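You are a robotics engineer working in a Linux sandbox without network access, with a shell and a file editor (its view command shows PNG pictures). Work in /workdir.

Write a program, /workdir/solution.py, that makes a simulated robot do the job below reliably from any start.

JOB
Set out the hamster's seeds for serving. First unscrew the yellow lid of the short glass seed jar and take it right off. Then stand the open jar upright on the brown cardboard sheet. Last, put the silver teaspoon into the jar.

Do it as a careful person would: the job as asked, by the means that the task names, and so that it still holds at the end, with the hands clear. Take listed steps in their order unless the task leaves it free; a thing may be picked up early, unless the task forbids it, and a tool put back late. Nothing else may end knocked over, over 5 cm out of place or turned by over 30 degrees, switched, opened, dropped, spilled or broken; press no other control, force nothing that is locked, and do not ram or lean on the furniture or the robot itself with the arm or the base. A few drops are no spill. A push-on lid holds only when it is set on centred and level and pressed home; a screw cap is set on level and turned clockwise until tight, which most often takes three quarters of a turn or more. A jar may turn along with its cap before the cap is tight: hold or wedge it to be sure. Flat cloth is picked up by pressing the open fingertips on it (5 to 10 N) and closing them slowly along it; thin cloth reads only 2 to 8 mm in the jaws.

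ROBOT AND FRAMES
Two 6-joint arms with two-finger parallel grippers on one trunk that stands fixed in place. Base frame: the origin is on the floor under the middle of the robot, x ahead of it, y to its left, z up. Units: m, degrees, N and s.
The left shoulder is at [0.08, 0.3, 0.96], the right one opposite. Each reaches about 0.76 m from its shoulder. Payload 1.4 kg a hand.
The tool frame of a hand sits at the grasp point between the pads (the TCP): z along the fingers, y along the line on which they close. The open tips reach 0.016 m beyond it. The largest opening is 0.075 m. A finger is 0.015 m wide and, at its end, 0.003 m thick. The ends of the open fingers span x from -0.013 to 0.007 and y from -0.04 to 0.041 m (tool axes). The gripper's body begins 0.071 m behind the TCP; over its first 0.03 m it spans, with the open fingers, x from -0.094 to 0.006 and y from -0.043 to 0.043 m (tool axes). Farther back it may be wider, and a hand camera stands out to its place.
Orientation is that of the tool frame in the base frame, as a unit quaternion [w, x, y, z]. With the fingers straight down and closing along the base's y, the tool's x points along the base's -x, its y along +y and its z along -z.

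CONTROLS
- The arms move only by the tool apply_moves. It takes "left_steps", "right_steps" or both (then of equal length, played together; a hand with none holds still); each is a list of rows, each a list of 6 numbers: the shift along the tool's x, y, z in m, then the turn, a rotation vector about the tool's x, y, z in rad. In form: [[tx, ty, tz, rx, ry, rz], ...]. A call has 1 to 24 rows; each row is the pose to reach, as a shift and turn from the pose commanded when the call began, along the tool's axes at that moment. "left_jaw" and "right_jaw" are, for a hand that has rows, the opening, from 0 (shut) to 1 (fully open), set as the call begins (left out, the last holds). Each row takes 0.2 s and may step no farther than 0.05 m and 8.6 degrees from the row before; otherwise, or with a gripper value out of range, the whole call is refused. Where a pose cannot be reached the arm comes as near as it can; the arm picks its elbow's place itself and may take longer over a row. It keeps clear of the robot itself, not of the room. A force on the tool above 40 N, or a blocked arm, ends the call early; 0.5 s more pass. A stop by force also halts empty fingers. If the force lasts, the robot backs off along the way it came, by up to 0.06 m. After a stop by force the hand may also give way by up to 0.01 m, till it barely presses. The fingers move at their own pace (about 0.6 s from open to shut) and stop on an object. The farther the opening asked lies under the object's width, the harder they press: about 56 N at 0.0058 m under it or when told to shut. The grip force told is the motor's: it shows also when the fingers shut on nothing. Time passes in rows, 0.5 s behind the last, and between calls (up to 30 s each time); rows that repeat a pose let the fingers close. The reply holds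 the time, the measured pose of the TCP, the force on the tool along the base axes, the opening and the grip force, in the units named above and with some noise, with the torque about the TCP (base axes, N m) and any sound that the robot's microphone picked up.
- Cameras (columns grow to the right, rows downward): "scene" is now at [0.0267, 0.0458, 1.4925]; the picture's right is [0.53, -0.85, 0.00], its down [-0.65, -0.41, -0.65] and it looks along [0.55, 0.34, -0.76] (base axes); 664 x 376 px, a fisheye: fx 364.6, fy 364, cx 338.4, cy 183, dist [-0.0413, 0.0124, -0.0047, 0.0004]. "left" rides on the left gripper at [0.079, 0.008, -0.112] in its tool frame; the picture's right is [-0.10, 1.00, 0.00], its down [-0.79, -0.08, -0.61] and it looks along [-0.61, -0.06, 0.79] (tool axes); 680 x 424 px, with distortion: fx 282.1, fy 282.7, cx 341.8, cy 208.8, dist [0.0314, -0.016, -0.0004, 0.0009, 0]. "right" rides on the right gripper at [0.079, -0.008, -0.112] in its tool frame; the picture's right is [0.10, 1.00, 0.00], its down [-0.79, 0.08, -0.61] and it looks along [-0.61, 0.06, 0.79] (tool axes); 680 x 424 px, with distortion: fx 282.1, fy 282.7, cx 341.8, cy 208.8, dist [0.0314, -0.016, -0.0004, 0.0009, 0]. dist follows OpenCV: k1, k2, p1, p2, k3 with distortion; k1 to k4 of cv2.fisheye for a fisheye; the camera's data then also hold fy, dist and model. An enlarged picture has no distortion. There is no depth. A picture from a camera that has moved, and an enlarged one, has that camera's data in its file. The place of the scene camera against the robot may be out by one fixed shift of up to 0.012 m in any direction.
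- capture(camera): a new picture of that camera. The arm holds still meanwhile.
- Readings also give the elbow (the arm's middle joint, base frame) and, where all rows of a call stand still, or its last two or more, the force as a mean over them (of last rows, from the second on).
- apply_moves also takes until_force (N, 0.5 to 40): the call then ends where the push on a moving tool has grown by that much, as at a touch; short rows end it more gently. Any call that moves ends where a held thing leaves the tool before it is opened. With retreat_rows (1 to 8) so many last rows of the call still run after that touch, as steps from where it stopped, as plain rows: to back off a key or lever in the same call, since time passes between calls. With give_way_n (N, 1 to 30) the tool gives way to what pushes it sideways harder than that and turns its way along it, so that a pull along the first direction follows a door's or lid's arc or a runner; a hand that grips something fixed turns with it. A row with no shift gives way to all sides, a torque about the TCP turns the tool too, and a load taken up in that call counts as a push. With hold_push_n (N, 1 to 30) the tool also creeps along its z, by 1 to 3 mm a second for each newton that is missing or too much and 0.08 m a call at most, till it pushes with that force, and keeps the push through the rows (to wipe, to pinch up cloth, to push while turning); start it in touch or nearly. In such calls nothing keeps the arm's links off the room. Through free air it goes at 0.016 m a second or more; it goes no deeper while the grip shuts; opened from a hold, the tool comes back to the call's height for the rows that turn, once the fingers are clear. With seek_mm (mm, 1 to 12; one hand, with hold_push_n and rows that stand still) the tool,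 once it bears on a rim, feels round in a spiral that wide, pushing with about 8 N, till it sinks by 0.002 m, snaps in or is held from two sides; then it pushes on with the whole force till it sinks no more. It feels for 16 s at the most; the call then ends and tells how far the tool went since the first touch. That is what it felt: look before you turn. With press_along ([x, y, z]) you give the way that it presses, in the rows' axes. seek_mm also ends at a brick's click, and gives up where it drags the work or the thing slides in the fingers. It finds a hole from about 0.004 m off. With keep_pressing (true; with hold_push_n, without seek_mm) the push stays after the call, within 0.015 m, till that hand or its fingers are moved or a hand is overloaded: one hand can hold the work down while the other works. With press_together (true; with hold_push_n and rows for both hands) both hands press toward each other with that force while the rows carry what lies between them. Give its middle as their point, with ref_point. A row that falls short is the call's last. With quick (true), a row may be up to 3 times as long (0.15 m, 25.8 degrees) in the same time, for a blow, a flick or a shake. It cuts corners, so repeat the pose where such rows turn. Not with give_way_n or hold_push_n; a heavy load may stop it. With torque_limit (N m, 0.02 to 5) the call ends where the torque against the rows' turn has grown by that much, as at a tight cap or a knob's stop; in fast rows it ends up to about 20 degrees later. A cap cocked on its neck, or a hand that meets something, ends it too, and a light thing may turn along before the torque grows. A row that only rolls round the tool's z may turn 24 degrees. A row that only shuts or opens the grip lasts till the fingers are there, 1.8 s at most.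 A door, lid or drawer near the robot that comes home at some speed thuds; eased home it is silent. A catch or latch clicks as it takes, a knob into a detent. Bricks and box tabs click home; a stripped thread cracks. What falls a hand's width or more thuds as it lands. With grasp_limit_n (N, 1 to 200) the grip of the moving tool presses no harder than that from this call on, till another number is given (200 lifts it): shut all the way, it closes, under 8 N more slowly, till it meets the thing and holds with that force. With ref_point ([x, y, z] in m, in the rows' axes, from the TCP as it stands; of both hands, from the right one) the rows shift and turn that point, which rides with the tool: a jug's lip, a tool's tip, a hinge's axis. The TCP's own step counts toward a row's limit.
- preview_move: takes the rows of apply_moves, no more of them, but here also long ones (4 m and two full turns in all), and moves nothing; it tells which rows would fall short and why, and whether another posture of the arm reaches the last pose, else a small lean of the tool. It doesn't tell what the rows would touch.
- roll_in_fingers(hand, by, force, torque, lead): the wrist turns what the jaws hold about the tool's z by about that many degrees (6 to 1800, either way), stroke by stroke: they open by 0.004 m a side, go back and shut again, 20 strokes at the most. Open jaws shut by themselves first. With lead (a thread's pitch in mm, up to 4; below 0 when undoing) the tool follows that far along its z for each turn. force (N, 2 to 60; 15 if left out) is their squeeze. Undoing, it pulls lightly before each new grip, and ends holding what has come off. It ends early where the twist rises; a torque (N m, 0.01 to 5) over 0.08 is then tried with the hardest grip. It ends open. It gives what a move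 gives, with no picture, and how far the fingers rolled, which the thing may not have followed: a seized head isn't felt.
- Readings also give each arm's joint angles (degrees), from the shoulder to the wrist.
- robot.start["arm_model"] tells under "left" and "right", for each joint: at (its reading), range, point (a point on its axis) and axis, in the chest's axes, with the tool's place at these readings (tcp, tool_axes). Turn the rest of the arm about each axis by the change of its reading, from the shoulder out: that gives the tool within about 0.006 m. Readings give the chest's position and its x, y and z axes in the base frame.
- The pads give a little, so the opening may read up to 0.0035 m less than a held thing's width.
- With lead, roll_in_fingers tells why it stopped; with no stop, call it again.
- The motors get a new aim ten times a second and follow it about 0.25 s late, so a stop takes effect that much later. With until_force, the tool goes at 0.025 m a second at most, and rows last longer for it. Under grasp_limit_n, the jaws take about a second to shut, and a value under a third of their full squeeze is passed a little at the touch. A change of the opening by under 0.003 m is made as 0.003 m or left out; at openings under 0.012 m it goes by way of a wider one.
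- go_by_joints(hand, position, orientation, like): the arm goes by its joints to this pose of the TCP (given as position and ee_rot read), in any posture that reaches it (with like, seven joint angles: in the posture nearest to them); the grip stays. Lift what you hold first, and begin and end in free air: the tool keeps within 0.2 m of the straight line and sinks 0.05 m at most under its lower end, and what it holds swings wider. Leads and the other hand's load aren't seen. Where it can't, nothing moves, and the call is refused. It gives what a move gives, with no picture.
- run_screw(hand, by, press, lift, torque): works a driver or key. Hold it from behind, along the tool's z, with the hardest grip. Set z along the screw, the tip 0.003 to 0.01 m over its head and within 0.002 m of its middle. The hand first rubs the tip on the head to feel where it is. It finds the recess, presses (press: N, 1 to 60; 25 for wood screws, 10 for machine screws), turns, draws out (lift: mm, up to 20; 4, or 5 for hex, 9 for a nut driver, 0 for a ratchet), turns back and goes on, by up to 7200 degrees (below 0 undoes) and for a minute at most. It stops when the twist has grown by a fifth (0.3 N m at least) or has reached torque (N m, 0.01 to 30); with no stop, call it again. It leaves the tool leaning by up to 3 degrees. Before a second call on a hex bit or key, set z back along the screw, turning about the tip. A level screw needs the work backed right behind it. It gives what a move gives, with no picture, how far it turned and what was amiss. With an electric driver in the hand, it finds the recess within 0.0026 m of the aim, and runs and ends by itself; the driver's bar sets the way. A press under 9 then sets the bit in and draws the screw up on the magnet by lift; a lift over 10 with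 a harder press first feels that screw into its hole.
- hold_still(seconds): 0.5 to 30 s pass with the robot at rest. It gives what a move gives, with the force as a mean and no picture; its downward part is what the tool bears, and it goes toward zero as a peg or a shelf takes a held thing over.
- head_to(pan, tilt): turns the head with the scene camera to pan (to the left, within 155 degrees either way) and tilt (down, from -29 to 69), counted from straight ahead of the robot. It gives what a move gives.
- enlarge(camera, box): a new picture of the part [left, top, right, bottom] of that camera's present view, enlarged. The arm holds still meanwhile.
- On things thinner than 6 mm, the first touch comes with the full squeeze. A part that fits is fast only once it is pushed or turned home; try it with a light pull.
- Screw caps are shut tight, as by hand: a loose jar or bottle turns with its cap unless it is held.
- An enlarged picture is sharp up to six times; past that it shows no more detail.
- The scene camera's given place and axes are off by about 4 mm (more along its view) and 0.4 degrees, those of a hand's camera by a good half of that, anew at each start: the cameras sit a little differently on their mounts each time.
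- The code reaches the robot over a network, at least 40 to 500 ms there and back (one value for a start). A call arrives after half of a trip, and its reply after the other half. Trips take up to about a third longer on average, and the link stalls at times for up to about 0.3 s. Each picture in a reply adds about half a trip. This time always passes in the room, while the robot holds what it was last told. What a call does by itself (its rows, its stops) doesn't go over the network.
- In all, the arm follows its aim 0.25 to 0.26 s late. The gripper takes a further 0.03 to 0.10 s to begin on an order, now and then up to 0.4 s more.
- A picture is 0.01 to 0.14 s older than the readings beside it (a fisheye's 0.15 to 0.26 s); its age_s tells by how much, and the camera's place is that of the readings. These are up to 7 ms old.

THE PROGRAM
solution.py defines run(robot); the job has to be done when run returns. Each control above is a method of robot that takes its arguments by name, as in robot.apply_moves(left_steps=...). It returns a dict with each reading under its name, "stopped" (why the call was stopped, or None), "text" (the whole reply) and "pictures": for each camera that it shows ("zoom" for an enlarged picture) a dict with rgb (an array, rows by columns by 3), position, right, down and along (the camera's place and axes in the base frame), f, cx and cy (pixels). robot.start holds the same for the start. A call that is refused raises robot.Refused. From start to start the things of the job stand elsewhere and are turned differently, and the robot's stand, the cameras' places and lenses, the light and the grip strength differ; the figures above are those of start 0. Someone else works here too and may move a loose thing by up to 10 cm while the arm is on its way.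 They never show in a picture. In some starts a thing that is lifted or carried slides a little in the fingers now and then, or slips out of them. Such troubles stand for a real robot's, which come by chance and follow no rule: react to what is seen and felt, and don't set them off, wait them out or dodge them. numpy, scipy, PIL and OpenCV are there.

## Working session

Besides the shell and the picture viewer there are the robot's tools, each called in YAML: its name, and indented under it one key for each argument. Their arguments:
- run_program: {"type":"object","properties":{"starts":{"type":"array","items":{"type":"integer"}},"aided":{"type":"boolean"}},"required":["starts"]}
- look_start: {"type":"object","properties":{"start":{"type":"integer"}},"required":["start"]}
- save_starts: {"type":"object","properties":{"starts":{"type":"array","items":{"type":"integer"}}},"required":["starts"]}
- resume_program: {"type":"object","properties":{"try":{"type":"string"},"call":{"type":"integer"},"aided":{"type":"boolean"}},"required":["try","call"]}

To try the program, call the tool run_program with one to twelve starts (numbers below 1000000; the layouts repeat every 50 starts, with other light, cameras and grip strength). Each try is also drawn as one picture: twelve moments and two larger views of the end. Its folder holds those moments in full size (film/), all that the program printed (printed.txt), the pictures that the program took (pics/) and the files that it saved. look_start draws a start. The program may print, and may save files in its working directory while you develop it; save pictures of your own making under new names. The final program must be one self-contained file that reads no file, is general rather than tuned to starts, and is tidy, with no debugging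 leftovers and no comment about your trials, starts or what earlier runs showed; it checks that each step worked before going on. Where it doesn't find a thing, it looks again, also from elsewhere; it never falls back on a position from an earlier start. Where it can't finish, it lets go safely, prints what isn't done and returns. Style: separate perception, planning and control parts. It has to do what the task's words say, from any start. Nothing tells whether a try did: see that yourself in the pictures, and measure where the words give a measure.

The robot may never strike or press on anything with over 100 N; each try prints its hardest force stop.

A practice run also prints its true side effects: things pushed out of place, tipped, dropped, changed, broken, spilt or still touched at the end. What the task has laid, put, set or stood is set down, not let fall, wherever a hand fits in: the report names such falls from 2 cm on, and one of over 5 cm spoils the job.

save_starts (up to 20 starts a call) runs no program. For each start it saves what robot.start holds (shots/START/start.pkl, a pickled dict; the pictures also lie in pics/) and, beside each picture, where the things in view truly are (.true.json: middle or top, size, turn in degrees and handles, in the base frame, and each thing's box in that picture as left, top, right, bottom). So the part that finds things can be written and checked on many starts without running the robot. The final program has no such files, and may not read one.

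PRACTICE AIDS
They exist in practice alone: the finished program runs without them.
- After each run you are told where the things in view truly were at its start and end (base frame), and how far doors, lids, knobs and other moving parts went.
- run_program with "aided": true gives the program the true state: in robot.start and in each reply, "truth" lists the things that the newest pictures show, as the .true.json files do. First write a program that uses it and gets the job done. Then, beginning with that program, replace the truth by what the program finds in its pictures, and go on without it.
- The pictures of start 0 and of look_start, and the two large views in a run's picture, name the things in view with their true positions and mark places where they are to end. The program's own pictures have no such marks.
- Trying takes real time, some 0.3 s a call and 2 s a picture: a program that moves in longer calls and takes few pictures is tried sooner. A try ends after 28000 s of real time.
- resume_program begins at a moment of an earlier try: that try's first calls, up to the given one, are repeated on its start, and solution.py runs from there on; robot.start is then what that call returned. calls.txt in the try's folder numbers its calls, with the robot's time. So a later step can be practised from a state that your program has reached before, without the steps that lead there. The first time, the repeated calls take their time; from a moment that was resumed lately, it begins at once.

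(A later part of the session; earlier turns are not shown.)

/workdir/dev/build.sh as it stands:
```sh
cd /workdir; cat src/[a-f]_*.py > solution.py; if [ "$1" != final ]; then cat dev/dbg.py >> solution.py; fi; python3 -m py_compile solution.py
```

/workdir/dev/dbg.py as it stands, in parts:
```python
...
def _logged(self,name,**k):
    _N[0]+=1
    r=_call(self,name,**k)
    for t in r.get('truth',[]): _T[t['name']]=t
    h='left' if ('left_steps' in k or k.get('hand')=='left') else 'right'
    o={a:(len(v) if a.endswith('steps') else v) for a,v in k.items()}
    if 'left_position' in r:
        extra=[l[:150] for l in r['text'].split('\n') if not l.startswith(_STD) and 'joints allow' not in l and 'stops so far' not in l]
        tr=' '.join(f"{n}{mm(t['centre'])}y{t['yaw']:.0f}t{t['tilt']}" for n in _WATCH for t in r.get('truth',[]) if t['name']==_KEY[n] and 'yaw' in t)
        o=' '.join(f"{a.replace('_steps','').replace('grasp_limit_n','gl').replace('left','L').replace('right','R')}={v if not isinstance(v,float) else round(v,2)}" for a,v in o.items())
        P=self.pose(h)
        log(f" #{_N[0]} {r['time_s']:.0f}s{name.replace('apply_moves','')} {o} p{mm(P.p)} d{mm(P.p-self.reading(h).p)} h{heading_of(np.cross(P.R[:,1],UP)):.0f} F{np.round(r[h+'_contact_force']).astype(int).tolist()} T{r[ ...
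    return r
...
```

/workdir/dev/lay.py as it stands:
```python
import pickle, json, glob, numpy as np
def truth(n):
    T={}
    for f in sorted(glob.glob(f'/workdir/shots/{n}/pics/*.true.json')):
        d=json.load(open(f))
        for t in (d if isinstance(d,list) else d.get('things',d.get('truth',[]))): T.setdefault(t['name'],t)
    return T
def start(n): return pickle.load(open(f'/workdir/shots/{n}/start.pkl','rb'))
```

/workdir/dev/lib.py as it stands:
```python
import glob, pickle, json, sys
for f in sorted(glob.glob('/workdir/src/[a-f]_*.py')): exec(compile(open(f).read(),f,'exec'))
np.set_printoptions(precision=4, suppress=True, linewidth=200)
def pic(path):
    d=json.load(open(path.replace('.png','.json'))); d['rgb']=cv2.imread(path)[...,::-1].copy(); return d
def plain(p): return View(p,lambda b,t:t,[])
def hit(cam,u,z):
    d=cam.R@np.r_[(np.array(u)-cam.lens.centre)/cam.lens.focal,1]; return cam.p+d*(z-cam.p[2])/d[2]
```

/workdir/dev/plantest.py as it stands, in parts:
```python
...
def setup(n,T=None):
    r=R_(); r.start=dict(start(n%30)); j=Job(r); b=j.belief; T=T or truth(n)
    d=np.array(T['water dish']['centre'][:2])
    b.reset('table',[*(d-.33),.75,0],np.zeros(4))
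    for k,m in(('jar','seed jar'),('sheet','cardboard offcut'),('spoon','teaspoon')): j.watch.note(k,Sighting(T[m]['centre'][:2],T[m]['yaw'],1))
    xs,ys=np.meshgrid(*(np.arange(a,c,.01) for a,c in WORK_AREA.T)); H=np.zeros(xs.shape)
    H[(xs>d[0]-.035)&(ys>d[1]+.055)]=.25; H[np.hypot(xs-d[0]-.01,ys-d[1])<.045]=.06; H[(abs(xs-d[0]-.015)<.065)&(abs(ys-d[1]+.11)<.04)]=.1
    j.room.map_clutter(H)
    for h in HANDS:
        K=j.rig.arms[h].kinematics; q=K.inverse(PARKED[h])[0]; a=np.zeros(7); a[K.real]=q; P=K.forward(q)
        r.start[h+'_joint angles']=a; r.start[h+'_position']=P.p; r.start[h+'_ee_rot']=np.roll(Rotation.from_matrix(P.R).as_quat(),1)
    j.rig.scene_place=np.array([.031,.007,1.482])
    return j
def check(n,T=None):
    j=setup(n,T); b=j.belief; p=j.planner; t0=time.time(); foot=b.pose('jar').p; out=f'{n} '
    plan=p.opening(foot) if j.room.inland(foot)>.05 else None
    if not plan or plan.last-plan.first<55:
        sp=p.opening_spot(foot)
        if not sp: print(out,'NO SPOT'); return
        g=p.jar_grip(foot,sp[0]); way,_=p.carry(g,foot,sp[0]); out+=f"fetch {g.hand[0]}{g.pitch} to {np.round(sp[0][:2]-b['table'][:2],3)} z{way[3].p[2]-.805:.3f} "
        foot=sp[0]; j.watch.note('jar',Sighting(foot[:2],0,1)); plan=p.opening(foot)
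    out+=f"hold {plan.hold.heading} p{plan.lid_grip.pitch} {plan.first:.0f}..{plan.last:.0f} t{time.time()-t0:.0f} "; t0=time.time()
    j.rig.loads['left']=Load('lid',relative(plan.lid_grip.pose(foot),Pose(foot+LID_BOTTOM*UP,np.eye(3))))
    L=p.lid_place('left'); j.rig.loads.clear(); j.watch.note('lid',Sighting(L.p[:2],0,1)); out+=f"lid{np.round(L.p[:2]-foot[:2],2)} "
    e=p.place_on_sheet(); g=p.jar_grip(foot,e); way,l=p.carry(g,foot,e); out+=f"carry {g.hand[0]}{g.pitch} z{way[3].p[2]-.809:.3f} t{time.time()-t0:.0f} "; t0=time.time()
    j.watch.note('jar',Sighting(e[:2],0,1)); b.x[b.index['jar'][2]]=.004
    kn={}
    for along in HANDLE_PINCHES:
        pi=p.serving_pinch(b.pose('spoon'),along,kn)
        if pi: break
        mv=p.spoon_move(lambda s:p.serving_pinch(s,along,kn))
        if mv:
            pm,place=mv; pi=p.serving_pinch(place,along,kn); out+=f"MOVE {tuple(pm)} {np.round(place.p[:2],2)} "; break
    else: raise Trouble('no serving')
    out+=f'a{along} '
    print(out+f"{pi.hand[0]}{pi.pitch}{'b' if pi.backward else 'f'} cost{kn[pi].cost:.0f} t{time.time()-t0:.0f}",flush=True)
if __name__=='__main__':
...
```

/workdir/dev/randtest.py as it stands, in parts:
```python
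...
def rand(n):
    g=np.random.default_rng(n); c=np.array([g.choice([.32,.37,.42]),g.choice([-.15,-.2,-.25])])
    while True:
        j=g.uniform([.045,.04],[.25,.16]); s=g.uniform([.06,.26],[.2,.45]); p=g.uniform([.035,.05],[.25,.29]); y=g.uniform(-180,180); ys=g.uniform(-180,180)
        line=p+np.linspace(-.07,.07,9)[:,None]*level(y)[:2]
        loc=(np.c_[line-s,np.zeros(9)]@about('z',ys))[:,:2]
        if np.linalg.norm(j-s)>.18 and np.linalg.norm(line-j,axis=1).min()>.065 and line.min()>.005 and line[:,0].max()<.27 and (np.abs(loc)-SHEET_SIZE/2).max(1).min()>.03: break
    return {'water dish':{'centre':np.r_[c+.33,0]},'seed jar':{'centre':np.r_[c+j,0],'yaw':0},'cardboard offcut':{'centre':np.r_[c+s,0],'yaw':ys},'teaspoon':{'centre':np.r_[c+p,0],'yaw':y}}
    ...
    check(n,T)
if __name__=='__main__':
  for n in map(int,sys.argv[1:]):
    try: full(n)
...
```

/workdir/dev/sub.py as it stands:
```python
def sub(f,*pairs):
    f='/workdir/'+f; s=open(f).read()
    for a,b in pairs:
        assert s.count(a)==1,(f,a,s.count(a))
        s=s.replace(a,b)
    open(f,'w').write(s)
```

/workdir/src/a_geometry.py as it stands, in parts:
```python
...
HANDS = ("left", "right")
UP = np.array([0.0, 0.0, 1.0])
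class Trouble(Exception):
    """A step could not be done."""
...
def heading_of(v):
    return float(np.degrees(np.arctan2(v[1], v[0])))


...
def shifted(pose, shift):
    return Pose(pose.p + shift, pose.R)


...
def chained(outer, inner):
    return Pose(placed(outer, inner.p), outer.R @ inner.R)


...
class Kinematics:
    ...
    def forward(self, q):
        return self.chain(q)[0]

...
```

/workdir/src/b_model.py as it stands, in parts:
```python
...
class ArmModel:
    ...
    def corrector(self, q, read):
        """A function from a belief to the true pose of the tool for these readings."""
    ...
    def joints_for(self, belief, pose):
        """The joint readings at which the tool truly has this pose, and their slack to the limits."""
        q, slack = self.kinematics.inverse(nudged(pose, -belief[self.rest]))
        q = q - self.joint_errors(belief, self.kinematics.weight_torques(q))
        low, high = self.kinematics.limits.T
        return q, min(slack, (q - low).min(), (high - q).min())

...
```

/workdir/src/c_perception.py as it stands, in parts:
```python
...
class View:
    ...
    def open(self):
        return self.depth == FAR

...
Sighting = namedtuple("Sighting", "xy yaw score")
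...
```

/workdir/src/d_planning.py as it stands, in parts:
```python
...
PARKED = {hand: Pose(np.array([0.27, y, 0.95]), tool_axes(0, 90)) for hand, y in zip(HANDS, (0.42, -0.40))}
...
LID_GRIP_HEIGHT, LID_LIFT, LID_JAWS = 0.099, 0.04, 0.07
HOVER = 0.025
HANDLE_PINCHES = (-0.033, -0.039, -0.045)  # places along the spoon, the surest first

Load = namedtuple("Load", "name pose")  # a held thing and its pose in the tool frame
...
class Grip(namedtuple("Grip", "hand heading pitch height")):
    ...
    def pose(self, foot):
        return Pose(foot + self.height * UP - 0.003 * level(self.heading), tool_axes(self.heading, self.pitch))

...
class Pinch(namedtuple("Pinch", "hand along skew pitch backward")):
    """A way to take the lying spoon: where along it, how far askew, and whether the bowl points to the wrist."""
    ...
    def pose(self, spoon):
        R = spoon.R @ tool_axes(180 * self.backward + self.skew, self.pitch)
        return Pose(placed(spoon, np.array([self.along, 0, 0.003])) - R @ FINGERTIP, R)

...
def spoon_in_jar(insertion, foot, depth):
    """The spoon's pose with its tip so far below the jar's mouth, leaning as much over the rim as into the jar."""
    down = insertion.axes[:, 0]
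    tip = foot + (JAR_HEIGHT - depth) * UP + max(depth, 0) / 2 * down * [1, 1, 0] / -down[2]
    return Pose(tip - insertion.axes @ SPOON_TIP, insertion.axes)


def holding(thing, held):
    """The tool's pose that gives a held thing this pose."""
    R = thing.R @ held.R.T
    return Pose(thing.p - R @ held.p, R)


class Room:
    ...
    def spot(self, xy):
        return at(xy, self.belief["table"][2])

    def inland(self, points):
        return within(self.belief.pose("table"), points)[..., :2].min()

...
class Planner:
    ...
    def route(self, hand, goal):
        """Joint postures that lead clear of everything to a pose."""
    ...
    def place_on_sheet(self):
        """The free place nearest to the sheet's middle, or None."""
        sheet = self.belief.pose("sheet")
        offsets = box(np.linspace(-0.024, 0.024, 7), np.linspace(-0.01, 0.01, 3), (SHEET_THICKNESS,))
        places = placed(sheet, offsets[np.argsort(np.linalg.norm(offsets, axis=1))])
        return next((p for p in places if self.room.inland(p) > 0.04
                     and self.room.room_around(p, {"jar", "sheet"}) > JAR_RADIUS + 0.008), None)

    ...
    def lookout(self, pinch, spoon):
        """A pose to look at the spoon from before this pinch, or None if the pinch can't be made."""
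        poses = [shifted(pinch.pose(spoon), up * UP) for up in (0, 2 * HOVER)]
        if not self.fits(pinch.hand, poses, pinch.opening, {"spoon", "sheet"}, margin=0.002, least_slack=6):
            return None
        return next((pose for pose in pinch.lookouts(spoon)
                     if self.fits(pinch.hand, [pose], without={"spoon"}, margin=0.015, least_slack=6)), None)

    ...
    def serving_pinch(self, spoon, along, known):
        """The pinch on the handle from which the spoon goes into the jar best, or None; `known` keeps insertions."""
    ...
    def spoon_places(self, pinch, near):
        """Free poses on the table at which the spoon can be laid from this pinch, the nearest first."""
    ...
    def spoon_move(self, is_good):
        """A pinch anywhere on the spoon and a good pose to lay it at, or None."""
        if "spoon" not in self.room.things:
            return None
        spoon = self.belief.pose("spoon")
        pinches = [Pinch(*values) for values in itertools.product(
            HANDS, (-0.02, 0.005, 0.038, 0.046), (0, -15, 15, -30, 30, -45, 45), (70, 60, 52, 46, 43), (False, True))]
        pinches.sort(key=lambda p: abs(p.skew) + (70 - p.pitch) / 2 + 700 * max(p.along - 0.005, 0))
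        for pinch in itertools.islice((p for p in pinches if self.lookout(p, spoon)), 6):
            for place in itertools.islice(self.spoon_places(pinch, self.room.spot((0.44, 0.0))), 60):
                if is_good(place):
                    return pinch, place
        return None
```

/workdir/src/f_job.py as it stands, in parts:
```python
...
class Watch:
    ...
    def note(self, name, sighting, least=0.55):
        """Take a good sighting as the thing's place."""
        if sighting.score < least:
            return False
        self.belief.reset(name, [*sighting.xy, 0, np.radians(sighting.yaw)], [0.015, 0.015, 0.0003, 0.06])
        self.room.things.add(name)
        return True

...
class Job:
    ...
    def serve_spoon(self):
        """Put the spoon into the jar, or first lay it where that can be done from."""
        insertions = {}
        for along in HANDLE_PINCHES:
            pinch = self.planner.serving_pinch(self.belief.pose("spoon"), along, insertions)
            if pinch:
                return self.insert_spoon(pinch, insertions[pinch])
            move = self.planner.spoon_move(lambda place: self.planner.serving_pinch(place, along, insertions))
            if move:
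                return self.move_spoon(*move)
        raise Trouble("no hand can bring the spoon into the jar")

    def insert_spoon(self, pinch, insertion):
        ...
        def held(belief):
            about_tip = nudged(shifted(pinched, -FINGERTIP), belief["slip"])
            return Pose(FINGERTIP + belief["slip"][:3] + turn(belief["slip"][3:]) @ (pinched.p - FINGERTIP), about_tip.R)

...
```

View /tmp/m.png

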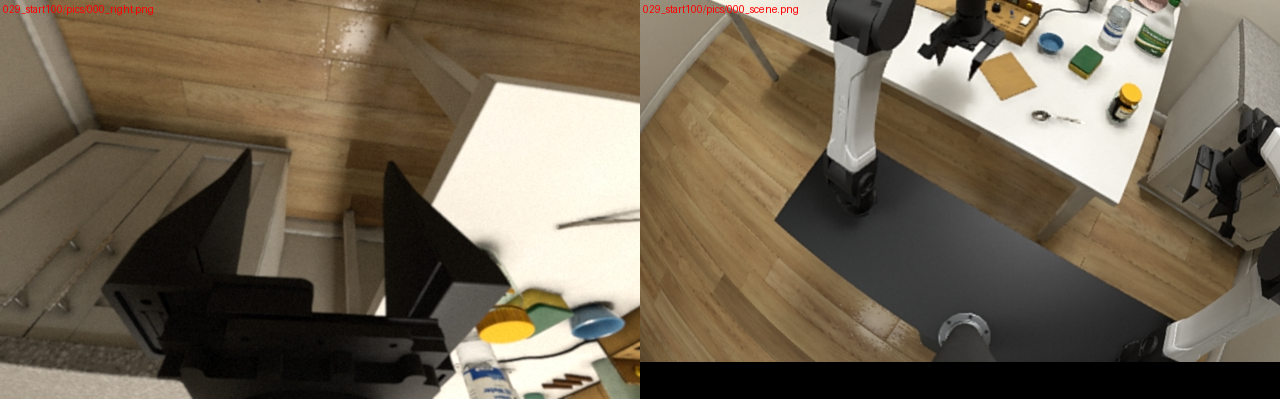

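```bash
cd /workdir && cat > dev/routetest.py <<'E'
exec(open("/workdir/dev/randtest.py").read().split("\nif __name__==")[0])
def put(j,h,pose):
    K=j.rig.arms[h].kinematics; q=j.rig.arms[h].joints_for(j.belief,pose)[0]; a=np.zeros(7); a[K.real]=q; P=K.forward(q); s=j.rig.state
    s[h+'_joint angles']=a; s[h+'_position']=P.p; s[h+'_ee_rot']=np.roll(Rotation.from_matrix(P.R).as_quat(),1); s[h+'_grip_width']=.007
def rep(j,h,pinch,spoon,goal):
    put(j,h,shifted(pinch.pose(spoon),.025*UP)); j.rig.loads[h]=Load('spoon',pinch.held()); j.room.things.discard('spoon')
    qs=j.planner.route(h,goal); K=j.rig.arms[h].kinematics
    P=np.array([chained(j.rig.arms[h].corrector(q,K.forward(q))(j.belief),pinch.held()).p for q in qs])
    j.rig.loads.clear(); put(j,h,PARKED[h]); j.rig.state[h+'_grip_width']=.075
    inl=[j.room.inland(p) for p in P]
    return f"n{len(qs)} inland {inl[0]*1000:.0f}/{min(inl)*1000:.0f}/{inl[-1]*1000:.0f} top {(P[:,2].max()-.75)*1000:.0f} end {(P[-1,2]-.75)*1000:.0f}"
for n in map(int,sys.argv[1:]):
  try:
    T=truth(n) if n<30 else rand(n); j=setup(n,T); b=j.belief; p=j.planner; out=f'{n} '
    e=p.place_on_sheet(); j.watch.note('jar',Sighting(e[:2],0,1)); b.x[b.index['jar'][2]]=.004
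    kn={}; spoon=b.pose('spoon'); pi=p.serving_pinch(spoon,-.033,kn)
    if not pi:
        pm,place=p.spoon_move(lambda s:p.serving_pinch(s,-.033,kn))
        out+='move '+rep(j,pm.hand,pm,spoon,shifted(holding(place,pm.held()),HOVER*UP))+' | '
        spoon=place; j.watch.note('spoon',Sighting(place.p[:2],heading_of(place.R[:,0]),1)); pi=p.serving_pinch(place,-.033,kn)
    print(out+f"{pi.hand[0]}{pi.pitch}{'b' if pi.backward else 'f'} "+rep(j,pi.hand,pi,spoon,holding(spoon_in_jar(kn[pi],b.pose('jar').p,-HOVER),pi.held())),flush=True)
  except Exception as x: print(n,'ERR',repr(x))
E
seq 0 49 | xargs -P 2 -n 25 python3 dev/routetest.py | sort -n | cut -c1-150
```

```text
0 move n6 inland 113/80/80 top 25 end 25 | r90b n33 inland 85/85/170 top 246 end 196
1 move n6 inland 140/80/80 top 26 end 25 | l90b n30 inland 90/90/128 top 244 end 194
2 move n27 inland 54/31/65 top 27 end 25 | l90b n40 inland 72/72/150 top 306 end 196
3 l90b n33 inland 109/109/126 top 244 end 194
4 ERR TypeError('cannot unpack non-iterable NoneType object')
5 l50f n33 inland 174/159/167 top 290 end 196
6 l50f n38 inland 80/80/89 top 288 end 196
7 l50f n46 inland 126/116/178 top 196 end 196
8 l50f n34 inland 102/102/141 top 301 end 196
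9 move n17 inland 108/79/80 top 25 end 25 | r90b n37 inland 88/88/96 top 246 end 196
10 r90b n31 inland 44/44/84 top 306 end 196
11 l50f n32 inland 112/60/65 top 263 end 196
12 move n10 inland 120/80/80 top 25 end 25 | r90b n35 inland 84/84/111 top 246 end 196
13 l50f n44 inland 40/40/171 top 291 end 196
14 r50f n35 inland 77/77/142 top 308 end 196
15 move n16 inland 99/76/80 top 25 end 25 | r90b n39 inland 88/63/63 top 246 end 196
16 l50f n29 inland 143/143/172 top 281 end 196
17 l90b n24 inland 67/67/188 top 244 end 194
18 move n9 inland 68/68/80 top 25 end 25 | l50f n30 inland 86/86/103 top 276 end 196
19 l50f n43 inland 71/71/202 top 295 end 196
20 move n16 inland 87/65/65 top 160 end 25 | l60f n43 inland 70/70/202 top 303 end 194
21 l50f n34 inland 176/175/186 top 292 end 196
22 l50f n33 inland 127/127/161 top 279 end 196
23 move n9 inland 59/59/80 top 25 end 25 | r90b n38 inland 85/85/153 top 306 end 196
24 l50f n28 inland 181/94/101 top 286 end 196
25 move n12 inland 180/80/80 top 25 end 25 | l50f n27 inland 87/87/196 top 292 end 196
26 move n10 inland 63/63/65 top 25 end 25 | l50f n35 inland 68/68/123 top 293 end 196
27 r50f n35 inland 86/86/172 top 310 end 196
28 move n20 inland 38/37/80 top 25 end 25 | r90b n38 inland 84/84/91 top 306 end 196
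29 r90b n41 inland 58/58/66 top 246 end 196
30 l50f n31 inland 101/101/116 top 267 end 196
31 move n3 inland 125/80/80 top 25 end 25 | l50f n30 inland 87/87/179 top 392 end 196
32 l50f n29 inland 110/63/70 top 282 end 196
33 l50f n32 inland 119/89/96 top 285 end 196
34 l90b n43 inland 74/74/117 top 263 end 194
35 r90b n28 inland 69/69/80 top 246 end 196
36 move n13 inland 102/80/80 top 25 end 25 | l50f n34 inland 84/84/120 top 276 end 196
37 move n4 inland 161/130/130 top 25 end 25 | r90b n34 inland 138/102/102 top 232 end 196
38 l50f n33 inland 140/67/71 top 256 end 196
39 l50f n33 inland 99/73/79 top 279 end 196
40 l50f n27 inland 98/93/99 top 279 end 196
41 move n4 inland 104/80/80 top 25 end 25 | l50f n31 inland 86/86/177 top 292 end 196
42 r50f n37 inland 176/50/57 top 305 end 196
43 l50f n42 inland 86/83/178 top 196 end 196
44 move n13 inland 90/65/65 top 26 end 25 | l50f n36 inland 71/71/197 top 307 end 196
45 l50f n31 inland 152/152/180 top 302 end 196
46 move n9 inland 50/50/80 top 25 end 25 | r90b n39 inland 84/84/129 top 306 end 196
47 r90b n38 inland 110/72/72 top 246 end 196
48 move n5 inland 96/96/130 top 26 end 25 | l50f n29 inland 135/135/189 top 281 end 196
49 r90b n29 inland 78/63/63 top 306 end 196
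```

```bash
cd /workdir && time python3 dev/plantest.py 4 | cut -c1-250; cat > /tmp/t4.py <<'E'
exec(open("/workdir/dev/randtest.py").read().split("\nif __name__==")[0])
n=4; T=truth(n); j=setup(n,T); b=j.belief; p=j.planner
e=p.place_on_sheet(); j.watch.note('jar',Sighting(e[:2],0,1)); b.x[b.index['jar'][2]]=.004
spoon=b.pose('spoon'); print(spoon.p,heading_of(spoon.R[:,0]), e)
pinches = [Pinch(*values) for values in itertools.product(HANDS, (-0.02, 0.005, 0.038, 0.046), (0, -15, 15, -30, 30, -45, 45), (70, 60, 52, 46, 43), (False, True))]
pinches.sort(key=lambda p: abs(p.skew) + (70 - p.pitch) / 2 + 700 * max(p.along - 0.005, 0))
kn={}
for pi in itertools.islice((x for x in pinches if p.lookout(x,spoon)),16):
    pl=list(itertools.islice(p.spoon_places(pi,j.room.spot((.44,0))),60))
    print(tuple(pi),len(pl),sum(bool(p.serving_pinch(x,-.033,kn)) for x in pl[:60]))
print({(k.hand,k.pitch,k.backward):v and round(v.cost) for k,v in kn.items()})
E
python3 /tmp/t4.py | cut -c1-400
```

```text
4 hold 88 p30 -105..-30 t0 lid[0.15 0.23] carry l35 z0.012 t0 MOVE ('right', 0.005, 0, 52, True) [ 0.52 -0.04] a-0.039 r70b cost8 t5
[ 0.642 -0.047  0.75 ] -156.0 [0.504 0.111 0.754]
('right', 0.005, 0, 52, True) 28 0
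('right', -0.02, 0, 46, True) 29 0
('right', 0.005, 0, 46, True) 33 0
('right', -0.02, 0, 43, True) 32 0
('right', 0.005, 0, 43, True) 35 0
('right', 0.005, -15, 52, True) 28 0
('right', 0.005, 15, 52, True) 28 0
('right', -0.02, -15, 46, True) 29 0
('right', -0.02, 15, 46, True) 29 0
('right', 0.005, -15, 46, True) 33 0
('right', 0.005, 15, 46, True) 33 0
('right', 0.038, 0, 60, True) 28 0
('right', -0.02, -15, 43, True) 32 0
('right', -0.02, 15, 43, True) 32 0
('right', 0.005, -15, 43, True) 35 0
('right', 0.005, 15, 43, True) 35 0
{('right', 70, True): None, ('right', 60, True): None, ('right', 50, True): None, ('left', 50, True): None, ('left', 60, True): None}
real	0m5.852s
user	0m6.005s
sys	0m0.040s
```

```bash
cd /workdir && python3 - <<'E'
exec(open('dev/sub.py').read())
sub('src/d_planning.py',
("HOVER = 0.025\n","HOVER = 0.025\nBETWEEN_HANDS = np.array([0.44, 0.0])\n"),
("self.room.spot((0.44, 0.0))","self.room.spot(BETWEEN_HANDS)"))
sub('src/f_job.py',
('''        insertions = {}
        for along in HANDLE_PINCHES:
            pinch = self.planner.serving_pinch(self.belief.pose("spoon"), along, insertions)
            if pinch:
                return self.insert_spoon(pinch, insertions[pinch])
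            move = self.planner.spoon_move(lambda place: self.planner.serving_pinch(place, along, insertions))
''','''        spoon, insertions = self.belief.pose("spoon"), {}

        def is_nearer(place):
            return np.linalg.norm(place.p[:2] - BETWEEN_HANDS) < np.linalg.norm(spoon.p[:2] - BETWEEN_HANDS) - 0.05

        for along in HANDLE_PINCHES:
            pinch = self.planner.serving_pinch(spoon, along, insertions)
            if pinch:
                return self.insert_spoon(pinch, insertions[pinch])
            move = (self.planner.spoon_move(lambda place: self.planner.serving_pinch(place, along, insertions))
                    or self.planner.spoon_move(is_nearer))
'''))
s=open('dev/plantest.py').read()
a=s.index("    kn={}\n"); z=s.index("    out+=f'a{along} '")
s=s[:a]+'''    kn={}; pi=None
    for rnd in range(5):
        sp=b.pose('spoon')
        for along in HANDLE_PINCHES:
            pi=p.serving_pinch(sp,along,kn)
            if pi: break
            mv=p.spoon_move(lambda s:p.serving_pinch(s,along,kn)) or p.spoon_move(lambda s:np.linalg.norm(s.p[:2]-BETWEEN_HANDS)<np.linalg.norm(sp.p[:2]-BETWEEN_HANDS)-.05)
            if mv:
                pm,place=mv; j.watch.note('spoon',Sighting(place.p[:2],heading_of(place.R[:,0]),1)); out+=f"MOVE {tuple(pm)} {np.round(place.p[:2],2)} "; break
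        else: raise Trouble('no serving')
        if pi: break
'''+s[z:]
open('dev/plantest.py','w').write(s)
E
sh dev/build.sh; python3 dev/plantest.py 4 | cut -c1-250; (seq 0 199 | xargs -P 2 -n 10 python3 dev/randtest.py > /tmp/rand.txt 2>&1 &) ; sleep 560; wc -l /tmp/rand.txt
```

```text
4 hold 88 p30 -105..-30 t0 lid[0.15 0.23] carry l35 z0.012 t0 MOVE ('right', 0.005, 0, 52, True) [ 0.52 -0.04] MOVE ('left', 0.005, 0, 52, True) [0.49 0.28] a-0.033 l90b cost-4 t8
158 /tmp/rand.txt
```

```bash
cd /workdir && sleep 120; wc -l /tmp/rand.txt; grep -c MOVE /tmp/rand.txt; grep "TROUBLE\|NO SPOT\|a-0.039\|a-0.045\|MOVE.*MOVE" /tmp/rand.txt | sed 's/fetch.*carry//' | cut -c1-200
```

```text
193 /tmp/rand.txt
98
5  r35 z0.026 t0 a-0.039 r70b cost9 t11
66 TROUBLE Trouble('no serving') [ 0.42 -0.25] [0.144 0.132] [0.117 0.347] [0.239 0.268] -74
```

run_program:
  starts: [113,114,115,116,117,118,119,120,121,122,123,154]
  aided: true

```text
start 113: the program ran to its end; ended at 323 s after 176 calls; force stops 0; side effects: none; picture: runs/030_start113/film.png
truly, at the start (base frame, m): seed jar middle [0.493, -0.2, 0.799], turned 130.0 degrees; cardboard offcut middle [0.54, 0.168, 0.752], turned -160.0 degrees; teaspoon middle [0.406, 0.018, 0.757], turned -113.0 degrees; seed jar lid middle [0.493, -0.2, 0.844], turned 130.0 degrees; belt switch middle [0.712, 0.318, 0.798], turned to -11.0 degrees (shut -11.0, open 11.0); speed dial middle [0.712, 0.263, 0.802], turned to 0.0 degrees (shut -120.0, open 120.0); direction lever middle [0.704, 0.211, 0.814], turned to -24.0 degrees (shut -24.0, open 24.0); lantern switch middle [0.712, 0.17, 0.798], turned to -11.0 degrees (shut -11.0, open 11.0); lap reset button middle [0.764, 0.184, 0.814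], slid to -0.0 (shut 0.0, open 0.002); water dish middle [0.7, 0.08, 0.765], turned -90.0 degrees; sponge middle [0.7, -0.03, 0.766]
truly, at the end (base frame, m): seed jar middle [0.544, 0.165, 0.803], turned 162.0 degrees; cardboard offcut middle [0.54, 0.168, 0.752], turned -160.0 degrees; teaspoon middle [0.546, 0.153, 0.829], turned 99.0 degrees; seed jar lid middle [0.453, 0.268, 0.757], turned 93.0 degrees
truly, parts that move: belt switch turns from -11 (shut) to 11 (open) degrees: -11 at the start, -11 to -11 on the way, -11 at the end; speed dial turns from -120 (shut) to 120 (open) degrees: 0 at the start, 0 to 0 on the way, 0 at the end; direction lever turns from -24 (shut) to 24 (open) degrees: -24 at the start, -24 to -24 on the way, -24 at the end; lantern switch turns from -11 (shut) to 11 (open) degrees: -11 at the start, -11 to -11 on the way, -11 at the end; lap reset button slides from 0 (shut) to 2 (open) mm: -0 at the start, -0 to -0 on the way, -0 at the end; spray bottle trigger turns from 0 (shut) to 20 (open) degrees: -0 at the start, -0 to -0 on the way, -0 at the end
Done: the open jar stands on the cardboard sheet with the teaspoon in it.

start 114: the program ran to its end; ended at 341 s after 215 calls; force stops 0; side effects: none; picture: runs/030_start114/film.png
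truly, at the start (base frame, m): seed jar middle [0.537, -0.095, 0.799], turned -6.0 degrees; cardboard offcut middle [0.459, 0.119, 0.752], turned -30.0 degrees; teaspoon middle [0.431, -0.132, 0.757], turned 63.0 degrees; seed jar lid middle [0.537, -0.095, 0.844], turned -6.0 degrees; direction lever middle [0.654, 0.261, 0.814], turned to -24.0 degrees (shut -24.0, open 24.0); speed dial middle [0.662, 0.313, 0.802], turned to 0.0 degrees (shut -120.0, open 120.0); belt switch middle [0.662, 0.368, 0.798], turned to -11.0 degrees (shut -11.0, open 11.0); lantern switch middle [0.662, 0.22, 0.798], turned to -11.0 degrees (shut -11.0, open 11.0); water dish middle [0.65, 0.13, 0.765], turned -90.0 degrees; sponge middle [0.65, 0.02, 0.766]; dusting brush middle [0.83, 0.302, 0.831], turned -91.0 degrees; brush pot middle [0.83, 0.32, 0.793], turned -90.0 degrees
truly, at the end (base frame, m): seed jar middle [0.459, 0.121, 0.803], turned 32.0 degrees; cardboard offcut middle [0.459, 0.119, 0.752], turned -30.0 degrees; teaspoon middle [0.453, 0.136, 0.836], turned -73.0 degrees; speed dial middle [0.662, 0.313, 0.802], turned to 0.0 degrees (shut -120.0, open 120.0); seed jar lid middle [0.393, -0.018, 0.757], turned -89.0 degrees; direction lever middle [0.654, 0.261, 0.814], turned to -24.0 degrees (shut -24.0, open 24.0)
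truly, parts that move: direction lever turns from -24 (shut) to 24 (open) degrees: -24 at the start, -24 to -24 on the way, -24 at the end; speed dial turns from -120 (shut) to 120 (open) degrees: 0 at the start, 0 to 0 on the way, 0 at the end; belt switch turns from -11 (shut) to 11 (open) degrees: -11 at the start, -11 to -11 on the way, -11 at the end; lantern switch turns from -11 (shut) to 11 (open) degrees: -11 at the start, -11 to -11 on the way, -11 at the end; spray bottle trigger turns from 0 (shut) to 20 (open) degrees: -0 at the start, -0 to -0 on the way, -0 at the end; lap reset button slides from 0 (shut) to 2 (open) mm: -0 at the start, -0 to -0 on the way, -0 at the end
Starting over, as the jar has slid in the fingers.
Starting over, as the jar has slid in the fingers.
Done: the open jar stands on the cardboard sheet with the teaspoon in it.

start 115: the program ran to its end; ended at 482 s after 260 calls; force stops 0; side effects: none; picture: runs/030_start115/film.png
truly, at the start (base frame, m): seed jar middle [0.599, -0.177, 0.799], turned 97.0 degrees; cardboard offcut middle [0.434, 0.099, 0.752], turned 146.0 degrees; teaspoon middle [0.474, -0.098, 0.757], turned -154.0 degrees; seed jar lid middle [0.599, -0.177, 0.844], turned 97.0 degrees; belt switch middle [0.712, 0.318, 0.798], turned to -11.0 degrees (shut -11.0, open 11.0); speed dial middle [0.712, 0.263, 0.802], turned to 0.0 degrees (shut -120.0, open 120.0); direction lever middle [0.704, 0.211, 0.814], turned to -24.0 degrees (shut -24.0, open 24.0); lantern switch middle [0.712, 0.17, 0.798], turned to -11.0 degrees (shut -11.0, open 11.0); lap reset button middle [0.764, 0.184, 0.814], slid to -0.0 (shut 0.0, open 0.002); water dish middle [0.7, 0.08, 0.765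], turned -90.0 degrees; sponge middle [0.7, -0.03, 0.766]
truly, at the end (base frame, m): seed jar middle [0.435, 0.099, 0.803], turned 126.0 degrees; cardboard offcut middle [0.434, 0.099, 0.752], turned 146.0 degrees; teaspoon middle [0.436, 0.099, 0.831], turned 143.0 degrees
truly, parts that move: belt switch turns from -11 (shut) to 11 (open) degrees: -11 at the start, -11 to -11 on the way, -11 at the end; speed dial turns from -120 (shut) to 120 (open) degrees: 0 at the start, 0 to 0 on the way, 0 at the end; direction lever turns from -24 (shut) to 24 (open) degrees: -24 at the start, -24 to -24 on the way, -24 at the end; lantern switch turns from -11 (shut) to 11 (open) degrees: -11 at the start, -11 to -11 on the way, -11 at the end; lap reset button slides from 0 (shut) to 2 (open) mm: -0 at the start, -0 to -0 on the way, -0 at the end; spray bottle trigger turns from 0 (shut) to 20 (open) degrees: -0 at the start, -0 to -0 on the way, -0 at the end
Starting over, as the spoon is not where it was.
Done: the open jar stands on the cardboard sheet with the teaspoon in it.

start 116: the program ran to its end; ended at 286 s after 165 calls; force stops 0; side effects: none; picture: runs/030_start116/film.png
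truly, at the start (base frame, m): seed jar middle [0.551, -0.1, 0.799], turned -124.0 degrees; cardboard offcut middle [0.491, 0.156, 0.752], turned -7.0 degrees; teaspoon middle [0.471, -0.012, 0.757], turned -6.0 degrees; seed jar lid middle [0.551, -0.1, 0.844], turned -124.0 degrees; lantern switch middle [0.662, 0.27, 0.798], turned to -11.0 degrees (shut -11.0, open 11.0); speed dial middle [0.662, 0.363, 0.802], turned to 0.0 degrees (shut -120.0, open 120.0); water dish middle [0.65, 0.18, 0.765], turned -90.0 degrees; sponge middle [0.65, 0.07, 0.766]; dusting brush middle [0.83, 0.352, 0.831], turned -91.0 degrees; brush pot middle [0.83, 0.37, 0.793], turned -90.0 degrees
truly, at the end (base frame, m): seed jar middle [0.496, 0.158, 0.803], turned -103.0 degrees; cardboard offcut middle [0.491, 0.156, 0.752], turned -7.0 degrees; teaspoon middle [0.489, 0.15, 0.83], turned 55.0 degrees; seed jar lid middle [0.44, -0.101, 0.757], turned 159.0 degrees; direction lever middle [0.654, 0.311, 0.814], turned to -24.0 degrees (shut -24.0, open 24.0); speed dial middle [0.662, 0.363, 0.802], turned to 0.0 degrees (shut -120.0, open 120.0); lantern switch middle [0.662, 0.27, 0.798], turned to -11.0 degrees (shut -11.0, open 11.0)
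truly, parts that move: lantern switch turns from -11 (shut) to 11 (open) degrees: -11 at the start, -11 to -11 on the way, -11 at the end; speed dial turns from -120 (shut) to 120 (open) degrees: 0 at the start, 0 to 0 on the way, 0 at the end; belt switch turns from -11 (shut) to 11 (open) degrees: -11 at the start, -11 to -11 on the way, -11 at the end; direction lever turns from -24 (shut) to 24 (open) degrees: -24 at the start, -24 to -24 on the way, -24 at the end; spray bottle trigger turns from 0 (shut) to 20 (open) degrees: -0 at the start, -0 to -0 on the way, -0 at the end; lap reset button slides from 0 (shut) to 2 (open) mm: -0 at the start, -0 to -0 on the way, -0 at the end
Done: the open jar stands on the cardboard sheet with the teaspoon in it.

start 117: the program ran to its end; ended at 420 s after 234 calls; force stops 0; side effects: none; picture: runs/030_start117/film.png
truly, at the start (base frame, m): seed jar middle [0.521, -0.203, 0.799], turned -161.0 degrees; cardboard offcut middle [0.498, 0.196, 0.752], turned -39.0 degrees; teaspoon middle [0.377, 0.02, 0.757], turned 104.0 degrees; seed jar lid middle [0.521, -0.203, 0.844], turned -161.0 degrees; belt switch middle [0.662, 0.318, 0.798], turned to -11.0 degrees (shut -11.0, open 11.0); speed dial middle [0.662, 0.263, 0.802], turned to 0.0 degrees (shut -120.0, open 120.0); direction lever middle [0.654, 0.211, 0.814], turned to -24.0 degrees (shut -24.0, open 24.0); lantern switch middle [0.662, 0.17, 0.798], turned to -11.0 degrees (shut -11.0, open 11.0); lap reset button middle [0.714, 0.184, 0.814], slid to -0.0 (shut 0.0, open 0.002); water dish middle [0.65, 0.08, 0.765], turned -90.0 degrees; sponge middle [0.65, -0.03, 0.766]; cardboard mini crate middle [0.704, 0.58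, 0.763], turned -54.0 degrees; dusting brush middle [0.83, 0.252, 0.831], turned -91.0 degrees
truly, at the end (base frame, m): seed jar middle [0.502, 0.198, 0.803], turned -117.0 degrees; cardboard offcut middle [0.498, 0.196, 0.752], turned -39.0 degrees; teaspoon middle [0.5, 0.2, 0.83], turned -74.0 degrees; seed jar lid middle [0.371, 0.285, 0.757], turned -153.0 degrees; belt switch middle [0.662, 0.318, 0.798], turned to -11.0 degrees (shut -11.0, open 11.0)
truly, parts that move: belt switch turns from -11 (shut) to 11 (open) degrees: -11 at the start, -11 to -11 on the way, -11 at the end; speed dial turns from -120 (shut) to 120 (open) degrees: 0 at the start, 0 to 0 on the way, 0 at the end; direction lever turns from -24 (shut) to 24 (open) degrees: -24 at the start, -24 to -24 on the way, -24 at the end; lantern switch turns from -11 (shut) to 11 (open) degrees: -11 at the start, -11 to -11 on the way, -11 at the end; lap reset button slides from 0 (shut) to 2 (open) mm: -0 at the start, -0 to -0 on the way, -0 at the end; spray bottle trigger turns from 0 (shut) to 20 (open) degrees: -0 at the start, -0 to -0 on the way, -0 at the end
Starting over, as the jar has slid in the fingers.
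Starting over, as the spoon slipped out of the left hand.
Done: the open jar stands on the cardboard sheet with the teaspoon in it.

start 118: the program ran to its end; ended at 376 s after 237 calls; force stops 0; side effects: none; picture: runs/030_start118/film.png
truly, at the start (base frame, m): seed jar middle [0.586, -0.041, 0.799], turned -92.0 degrees; cardboard offcut middle [0.472, 0.167, 0.752], turned -172.0 degrees; teaspoon middle [0.474, -0.147, 0.757], turned 67.0 degrees; direction lever middle [0.704, 0.261, 0.814], turned to -24.0 degrees (shut -24.0, open 24.0); seed jar lid middle [0.586, -0.041, 0.844], turned -92.0 degrees; speed dial middle [0.712, 0.313, 0.802], turned to 0.0 degrees (shut -120.0, open 120.0); belt switch middle [0.712, 0.368, 0.798], turned to -11.0 degrees (shut -11.0, open 11.0); lantern switch middle [0.712, 0.22, 0.798], turned to -11.0 degrees (shut -11.0, open 11.0); water dish middle [0.7, 0.13, 0.765], turned -90.0 degrees; lap reset button middle [0.764, 0.234, 0.814], slid to -0.0 (shut 0.0, open 0.002); sponge middle [0.7, 0.02, 0.766]
truly, at the end (base frame, m): seed jar middle [0.476, 0.171, 0.803], turned -69.0 degrees; cardboard offcut middle [0.472, 0.167, 0.752], turned -172.0 degrees; teaspoon middle [0.478, 0.156, 0.836], turned 110.0 degrees
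truly, parts that move: direction lever turns from -24 (shut) to 24 (open) degrees: -24 at the start, -24 to -24 on the way, -24 at the end; speed dial turns from -120 (shut) to 120 (open) degrees: 0 at the start, 0 to 0 on the way, 0 at the end; belt switch turns from -11 (shut) to 11 (open) degrees: -11 at the start, -11 to -11 on the way, -11 at the end; lantern switch turns from -11 (shut) to 11 (open) degrees: -11 at the start, -11 to -11 on the way, -11 at the end; lap reset button slides from 0 (shut) to 2 (open) mm: -0 at the start, -0 to -0 on the way, -0 at the end; spray bottle trigger turns from 0 (shut) to 20 (open) degrees: -0 at the start, -0 to -0 on the way, -0 at the end
Starting over, as the spoon is not where it was.
Done: the open jar stands on the cardboard sheet with the teaspoon in it.

start 119: the program ran to its end; ended at 399 s after 250 calls; force stops 1, the hardest at 40 N; side effects: none; picture: runs/030_start119/film.png
truly, at the start (base frame, m): seed jar middle [0.541, -0.115, 0.799], turned 128.0 degrees; cardboard offcut middle [0.569, 0.222, 0.752], turned -56.0 degrees; teaspoon middle [0.437, 0.055, 0.757], turned -95.0 degrees; seed jar lid middle [0.541, -0.115, 0.844], turned 128.0 degrees; direction lever middle [0.704, 0.261, 0.814], turned to -24.0 degrees (shut -24.0, open 24.0); speed dial middle [0.712, 0.313, 0.802], turned to 0.0 degrees (shut -120.0, open 120.0); lantern switch middle [0.712, 0.22, 0.798], turned to -11.0 degrees (shut -11.0, open 11.0); water dish middle [0.7, 0.13, 0.765], turned -90.0 degrees; lap reset button middle [0.764, 0.234, 0.814], slid to -0.0 (shut 0.0, open 0.002); sponge middle [0.7, 0.02, 0.766]
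truly, at the end (base frame, m): seed jar middle [0.579, 0.222, 0.803], turned 173.0 degrees; cardboard offcut middle [0.569, 0.222, 0.752], turned -56.0 degrees; teaspoon middle [0.571, 0.211, 0.832], turned 100.0 degrees
truly, parts that move: direction lever turns from -24 (shut) to 24 (open) degrees: -24 at the start, -24 to -24 on the way, -24 at the end; speed dial turns from -120 (shut) to 120 (open) degrees: 0 at the start, 0 to 0 on the way, 0 at the end; lantern switch turns from -11 (shut) to 11 (open) degrees: -11 at the start, -11 to -11 on the way, -11 at the end; lap reset button slides from 0 (shut) to 2 (open) mm: -0 at the start, -0 to -0 on the way, -0 at the end; spray bottle trigger turns from 0 (shut) to 20 (open) degrees: -0 at the start, -0 to -0 on the way, -0 at the end; belt switch turns from -11 (shut) to 11 (open) degrees: -11 at the start, -11 to -11 on the way, -11 at the end
Starting over, as the jar has slid in the fingers.
Starting over, as the left arm was stopped: stopped in row 5 (left hand): the held thing left the tool; the commanded pose is now the measured one.
Done: the open jar stands on the cardboard sheet with the teaspoon in it.

start 120: the program ran to its end; ended at 483 s after 268 calls; force stops 0; side effects: none; picture: runs/030_start120/film.png
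truly, at the start (base frame, m): seed jar middle [0.531, -0.108, 0.799], turned 13.0 degrees; cardboard offcut middle [0.619, 0.277, 0.752], turned 46.0 degrees; teaspoon middle [0.671, -0.064, 0.757], turned -115.0 degrees; seed jar lid middle [0.531, -0.108, 0.844], turned 13.0 degrees; direction lever middle [0.754, 0.311, 0.814], turned to -24.0 degrees (shut -24.0, open 24.0); lantern switch middle [0.762, 0.27, 0.798], turned to -11.0 degrees (shut -11.0, open 11.0); speed dial middle [0.762, 0.363, 0.802], turned to 0.0 degrees (shut -120.0, open 120.0); water dish middle [0.75, 0.18, 0.765], turned -90.0 degrees; lap reset button middle [0.814, 0.284, 0.814], slid to -0.0 (shut 0.0, open 0.002); sponge middle [0.75, 0.07, 0.766]
truly, at the end (base frame, m): seed jar middle [0.627, 0.285, 0.803], turned 36.0 degrees; cardboard offcut middle [0.62, 0.278, 0.752], turned 46.0 degrees; teaspoon middle [0.629, 0.271, 0.835], turned 104.0 degrees; seed jar lid middle [0.487, 0.121, 0.757], turned -27.0 degrees
truly, parts that move: direction lever turns from -24 (shut) to 24 (open) degrees: -24 at the start, -24 to -24 on the way, -24 at the end; lantern switch turns from -11 (shut) to 11 (open) degrees: -11 at the start, -11 to -11 on the way, -11 at the end; speed dial turns from -120 (shut) to 120 (open) degrees: 0 at the start, 0 to 0 on the way, 0 at the end; lap reset button slides from 0 (shut) to 2 (open) mm: -0 at the start, -0 to -0 on the way, -0 at the end; spray bottle trigger turns from 0 (shut) to 20 (open) degrees: -0 at the start, -0 to -0 on the way, -0 at the end; belt switch turns from -11 (shut) to 11 (open) degrees: -11 at the start, -11 to -11 on the way, -11 at the end
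Starting over, as the left hand missed the lid.
Starting over, as the jar has slid in the fingers.
Done: the open jar stands on the cardboard sheet with the teaspoon in it.

start 121: the program ran to its end; ended at 381 s after 210 calls; force stops 0; side effects: none; picture: runs/030_start121/film.png
truly, at the start (base frame, m): seed jar middle [0.601, -0.131, 0.799], turned -111.0 degrees; cardboard offcut middle [0.553, 0.196, 0.752], turned 98.0 degrees; teaspoon middle [0.545, 0.064, 0.757], turned -15.0 degrees; seed jar lid middle [0.601, -0.131, 0.844], turned -111.0 degrees; speed dial middle [0.712, 0.313, 0.802], turned to 0.0 degrees (shut -120.0, open 120.0); lantern switch middle [0.712, 0.22, 0.798], turned to -11.0 degrees (shut -11.0, open 11.0); water dish middle [0.7, 0.13, 0.765], turned -90.0 degrees; lap reset button middle [0.764, 0.234, 0.814], slid to -0.0 (shut 0.0, open 0.002); sponge middle [0.7, 0.02, 0.766]
truly, at the end (base frame, m): seed jar middle [0.557, 0.199, 0.803], turned -83.0 degrees; cardboard offcut middle [0.553, 0.196, 0.752], turned 98.0 degrees; teaspoon middle [0.557, 0.19, 0.827], turned 89.0 degrees
truly, parts that move: speed dial turns from -120 (shut) to 120 (open) degrees: 0 at the start, 0 to 0 on the way, 0 at the end; lantern switch turns from -11 (shut) to 11 (open) degrees: -11 at the start, -11 to -11 on the way, -11 at the end; lap reset button slides from 0 (shut) to 2 (open) mm: -0 at the start, -0 to -0 on the way, -0 at the end; spray bottle trigger turns from 0 (shut) to 20 (open) degrees: -0 at the start, -0 to -0 on the way, -0 at the end; direction lever turns from -24 (shut) to 24 (open) degrees: -24 at the start, -24 to -24 on the way, -24 at the end; belt switch turns from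 -11 (shut) to 11 (open) degrees: -11 at the start, -11 to -11 on the way, -11 at the end
Starting over, as the spoon is not where it was.
Done: the open jar stands on the cardboard sheet with the teaspoon in it.

start 122: the program ran to its end; ended at 364 s after 238 calls; force stops 0; side effects: none; picture: runs/030_start122/film.png
truly, at the start (base frame, m): seed jar middle [0.416, -0.164, 0.799], turned -22.0 degrees; cardboard offcut middle [0.48, 0.15, 0.752], turned 49.0 degrees; teaspoon middle [0.441, 0.02, 0.757], turned 24.0 degrees; seed jar lid middle [0.416, -0.164, 0.844], turned -22.0 degrees; belt switch middle [0.662, 0.318, 0.798], turned to -11.0 degrees (shut -11.0, open 11.0); speed dial middle [0.662, 0.263, 0.802], turned to 0.0 degrees (shut -120.0, open 120.0); direction lever middle [0.654, 0.211, 0.814], turned to -24.0 degrees (shut -24.0, open 24.0); lantern switch middle [0.662, 0.17, 0.798], turned to -11.0 degrees (shut -11.0, open 11.0); lap reset button middle [0.714, 0.184, 0.814], slid to -0.0 (shut 0.0, open 0.002); water dish middle [0.65, 0.08, 0.765], turned -90.0 degrees; sponge middle [0.65, -0.03, 0.766]; cardboard mini crate middle [0.704, 0.58, 0.763], turned -54.0 degrees; dusting brush middle [0.83, 0.252, 0.831], turned -91.0 degrees; brush pot middle [0.83, 0.27, 0.793], turned -90.0 degrees
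truly, at the end (base frame, m): seed jar middle [0.48, 0.15, 0.803], turned 6.0 degrees; cardboard offcut middle [0.48, 0.15, 0.752], turned 49.0 degrees; teaspoon middle [0.474, 0.14, 0.829], turned 57.0 degrees; seed jar lid middle [0.378, -0.132, 0.757], turned -111.0 degrees; belt switch middle [0.662, 0.318, 0.798], turned to -11.0 degrees (shut -11.0, open 11.0)
truly, parts that move: belt switch turns from -11 (shut) to 11 (open) degrees: -11 at the start, -11 to -11 on the way, -11 at the end; speed dial turns from -120 (shut) to 120 (open) degrees: 0 at the start, 0 to 0 on the way, 0 at the end; direction lever turns from -24 (shut) to 24 (open) degrees: -24 at the start, -24 to -24 on the way, -24 at the end; lantern switch turns from -11 (shut) to 11 (open) degrees: -11 at the start, -11 to -11 on the way, -11 at the end; lap reset button slides from 0 (shut) to 2 (open) mm: -0 at the start, -0 to -0 on the way, -0 at the end; spray bottle trigger turns from 0 (shut) to 20 (open) degrees: -0 at the start, -0 to -0 on the way, -0 at the end
Done: the open jar stands on the cardboard sheet with the teaspoon in it.

start 123: the program ran to its end; ended at 361 s after 210 calls; force stops 0; side effects: none; picture: runs/030_start123/film.png
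truly, at the start (base frame, m): seed jar middle [0.467, -0.137, 0.799], turned 81.0 degrees; cardboard offcut middle [0.524, 0.154, 0.752], turned 166.0 degrees; teaspoon middle [0.428, -0.019, 0.757], turned -178.0 degrees; seed jar lid middle [0.467, -0.137, 0.844], turned 81.0 degrees; speed dial middle [0.712, 0.313, 0.802], turned to 0.0 degrees (shut -120.0, open 120.0); belt switch middle [0.712, 0.368, 0.798], turned to -11.0 degrees (shut -11.0, open 11.0); lantern switch middle [0.712, 0.22, 0.798], turned to -11.0 degrees (shut -11.0, open 11.0); water dish middle [0.7, 0.13, 0.765], turned -90.0 degrees; lap reset button middle [0.764, 0.234, 0.814], slid to -0.0 (shut 0.0, open 0.002); sponge middle [0.7, 0.02, 0.766]
truly, at the end (base frame, m): seed jar middle [0.528, 0.153, 0.803], turned 111.0 degrees; cardboard offcut middle [0.524, 0.154, 0.752], turned 166.0 degrees; teaspoon middle [0.528, 0.167, 0.837], turned -131.0 degrees
truly, parts that move: speed dial turns from -120 (shut) to 120 (open) degrees: 0 at the start, 0 to 0 on the way, 0 at the end; belt switch turns from -11 (shut) to 11 (open) degrees: -11 at the start, -11 to -11 on the way, -11 at the end; lantern switch turns from -11 (shut) to 11 (open) degrees: -11 at the start, -11 to -11 on the way, -11 at the end; lap reset button slides from 0 (shut) to 2 (open) mm: -0 at the start, -0 to -0 on the way, -0 at the end; spray bottle trigger turns from 0 (shut) to 20 (open) degrees: -0 at the start, -0 to -0 on the way, -0 at the end; direction lever turns from -24 (shut) to 24 (open) degrees: -24 at the start, -24 to -24 on the way, -24 at the end
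Starting over, as the spoon is not where it was.
Done: the open jar stands on the cardboard sheet with the teaspoon in it.

start 154: the program ran to its end; ended at 341 s after 203 calls; force stops 0; side effects: none; picture: runs/030_start154/film.png
truly, at the start (base frame, m): seed jar middle [0.492, -0.077, 0.799], turned 94.0 degrees; cardboard offcut middle [0.504, 0.111, 0.752], turned 126.0 degrees; teaspoon middle [0.642, -0.047, 0.757], turned -156.0 degrees; seed jar lid middle [0.492, -0.077, 0.844], turned 94.0 degrees; direction lever middle [0.754, 0.311, 0.814], turned to -24.0 degrees (shut -24.0, open 24.0); lantern switch middle [0.762, 0.27, 0.798], turned to -11.0 degrees (shut -11.0, open 11.0); speed dial middle [0.762, 0.363, 0.802], turned to 0.0 degrees (shut -120.0, open 120.0); water dish middle [0.75, 0.18, 0.765], turned -90.0 degrees; lap reset button middle [0.814, 0.284, 0.814], slid to -0.0 (shut 0.0, open 0.002); sponge middle [0.75, 0.07, 0.766]
truly, at the end (base frame, m): seed jar middle [0.508, 0.111, 0.803], turned 116.0 degrees; cardboard offcut middle [0.504, 0.111, 0.752], turned 126.0 degrees; teaspoon middle [0.513, 0.121, 0.833], turned -118.0 degrees
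truly, parts that move: direction lever turns from -24 (shut) to 24 (open) degrees: -24 at the start, -24 to -24 on the way, -24 at the end; lantern switch turns from -11 (shut) to 11 (open) degrees: -11 at the start, -11 to -11 on the way, -11 at the end; speed dial turns from -120 (shut) to 120 (open) degrees: 0 at the start, 0 to 0 on the way, 0 at the end; lap reset button slides from 0 (shut) to 2 (open) mm: -0 at the start, -0 to -0 on the way, -0 at the end; belt switch turns from -11 (shut) to 11 (open) degrees: -11 at the start, -11 to -11 on the way, -11 at the end; spray bottle trigger turns from 0 (shut) to 20 (open) degrees: -0 at the start, -0 to -0 on the way, -0 at the end
Done: the open jar stands on the cardboard sheet with the teaspoon in it.
```

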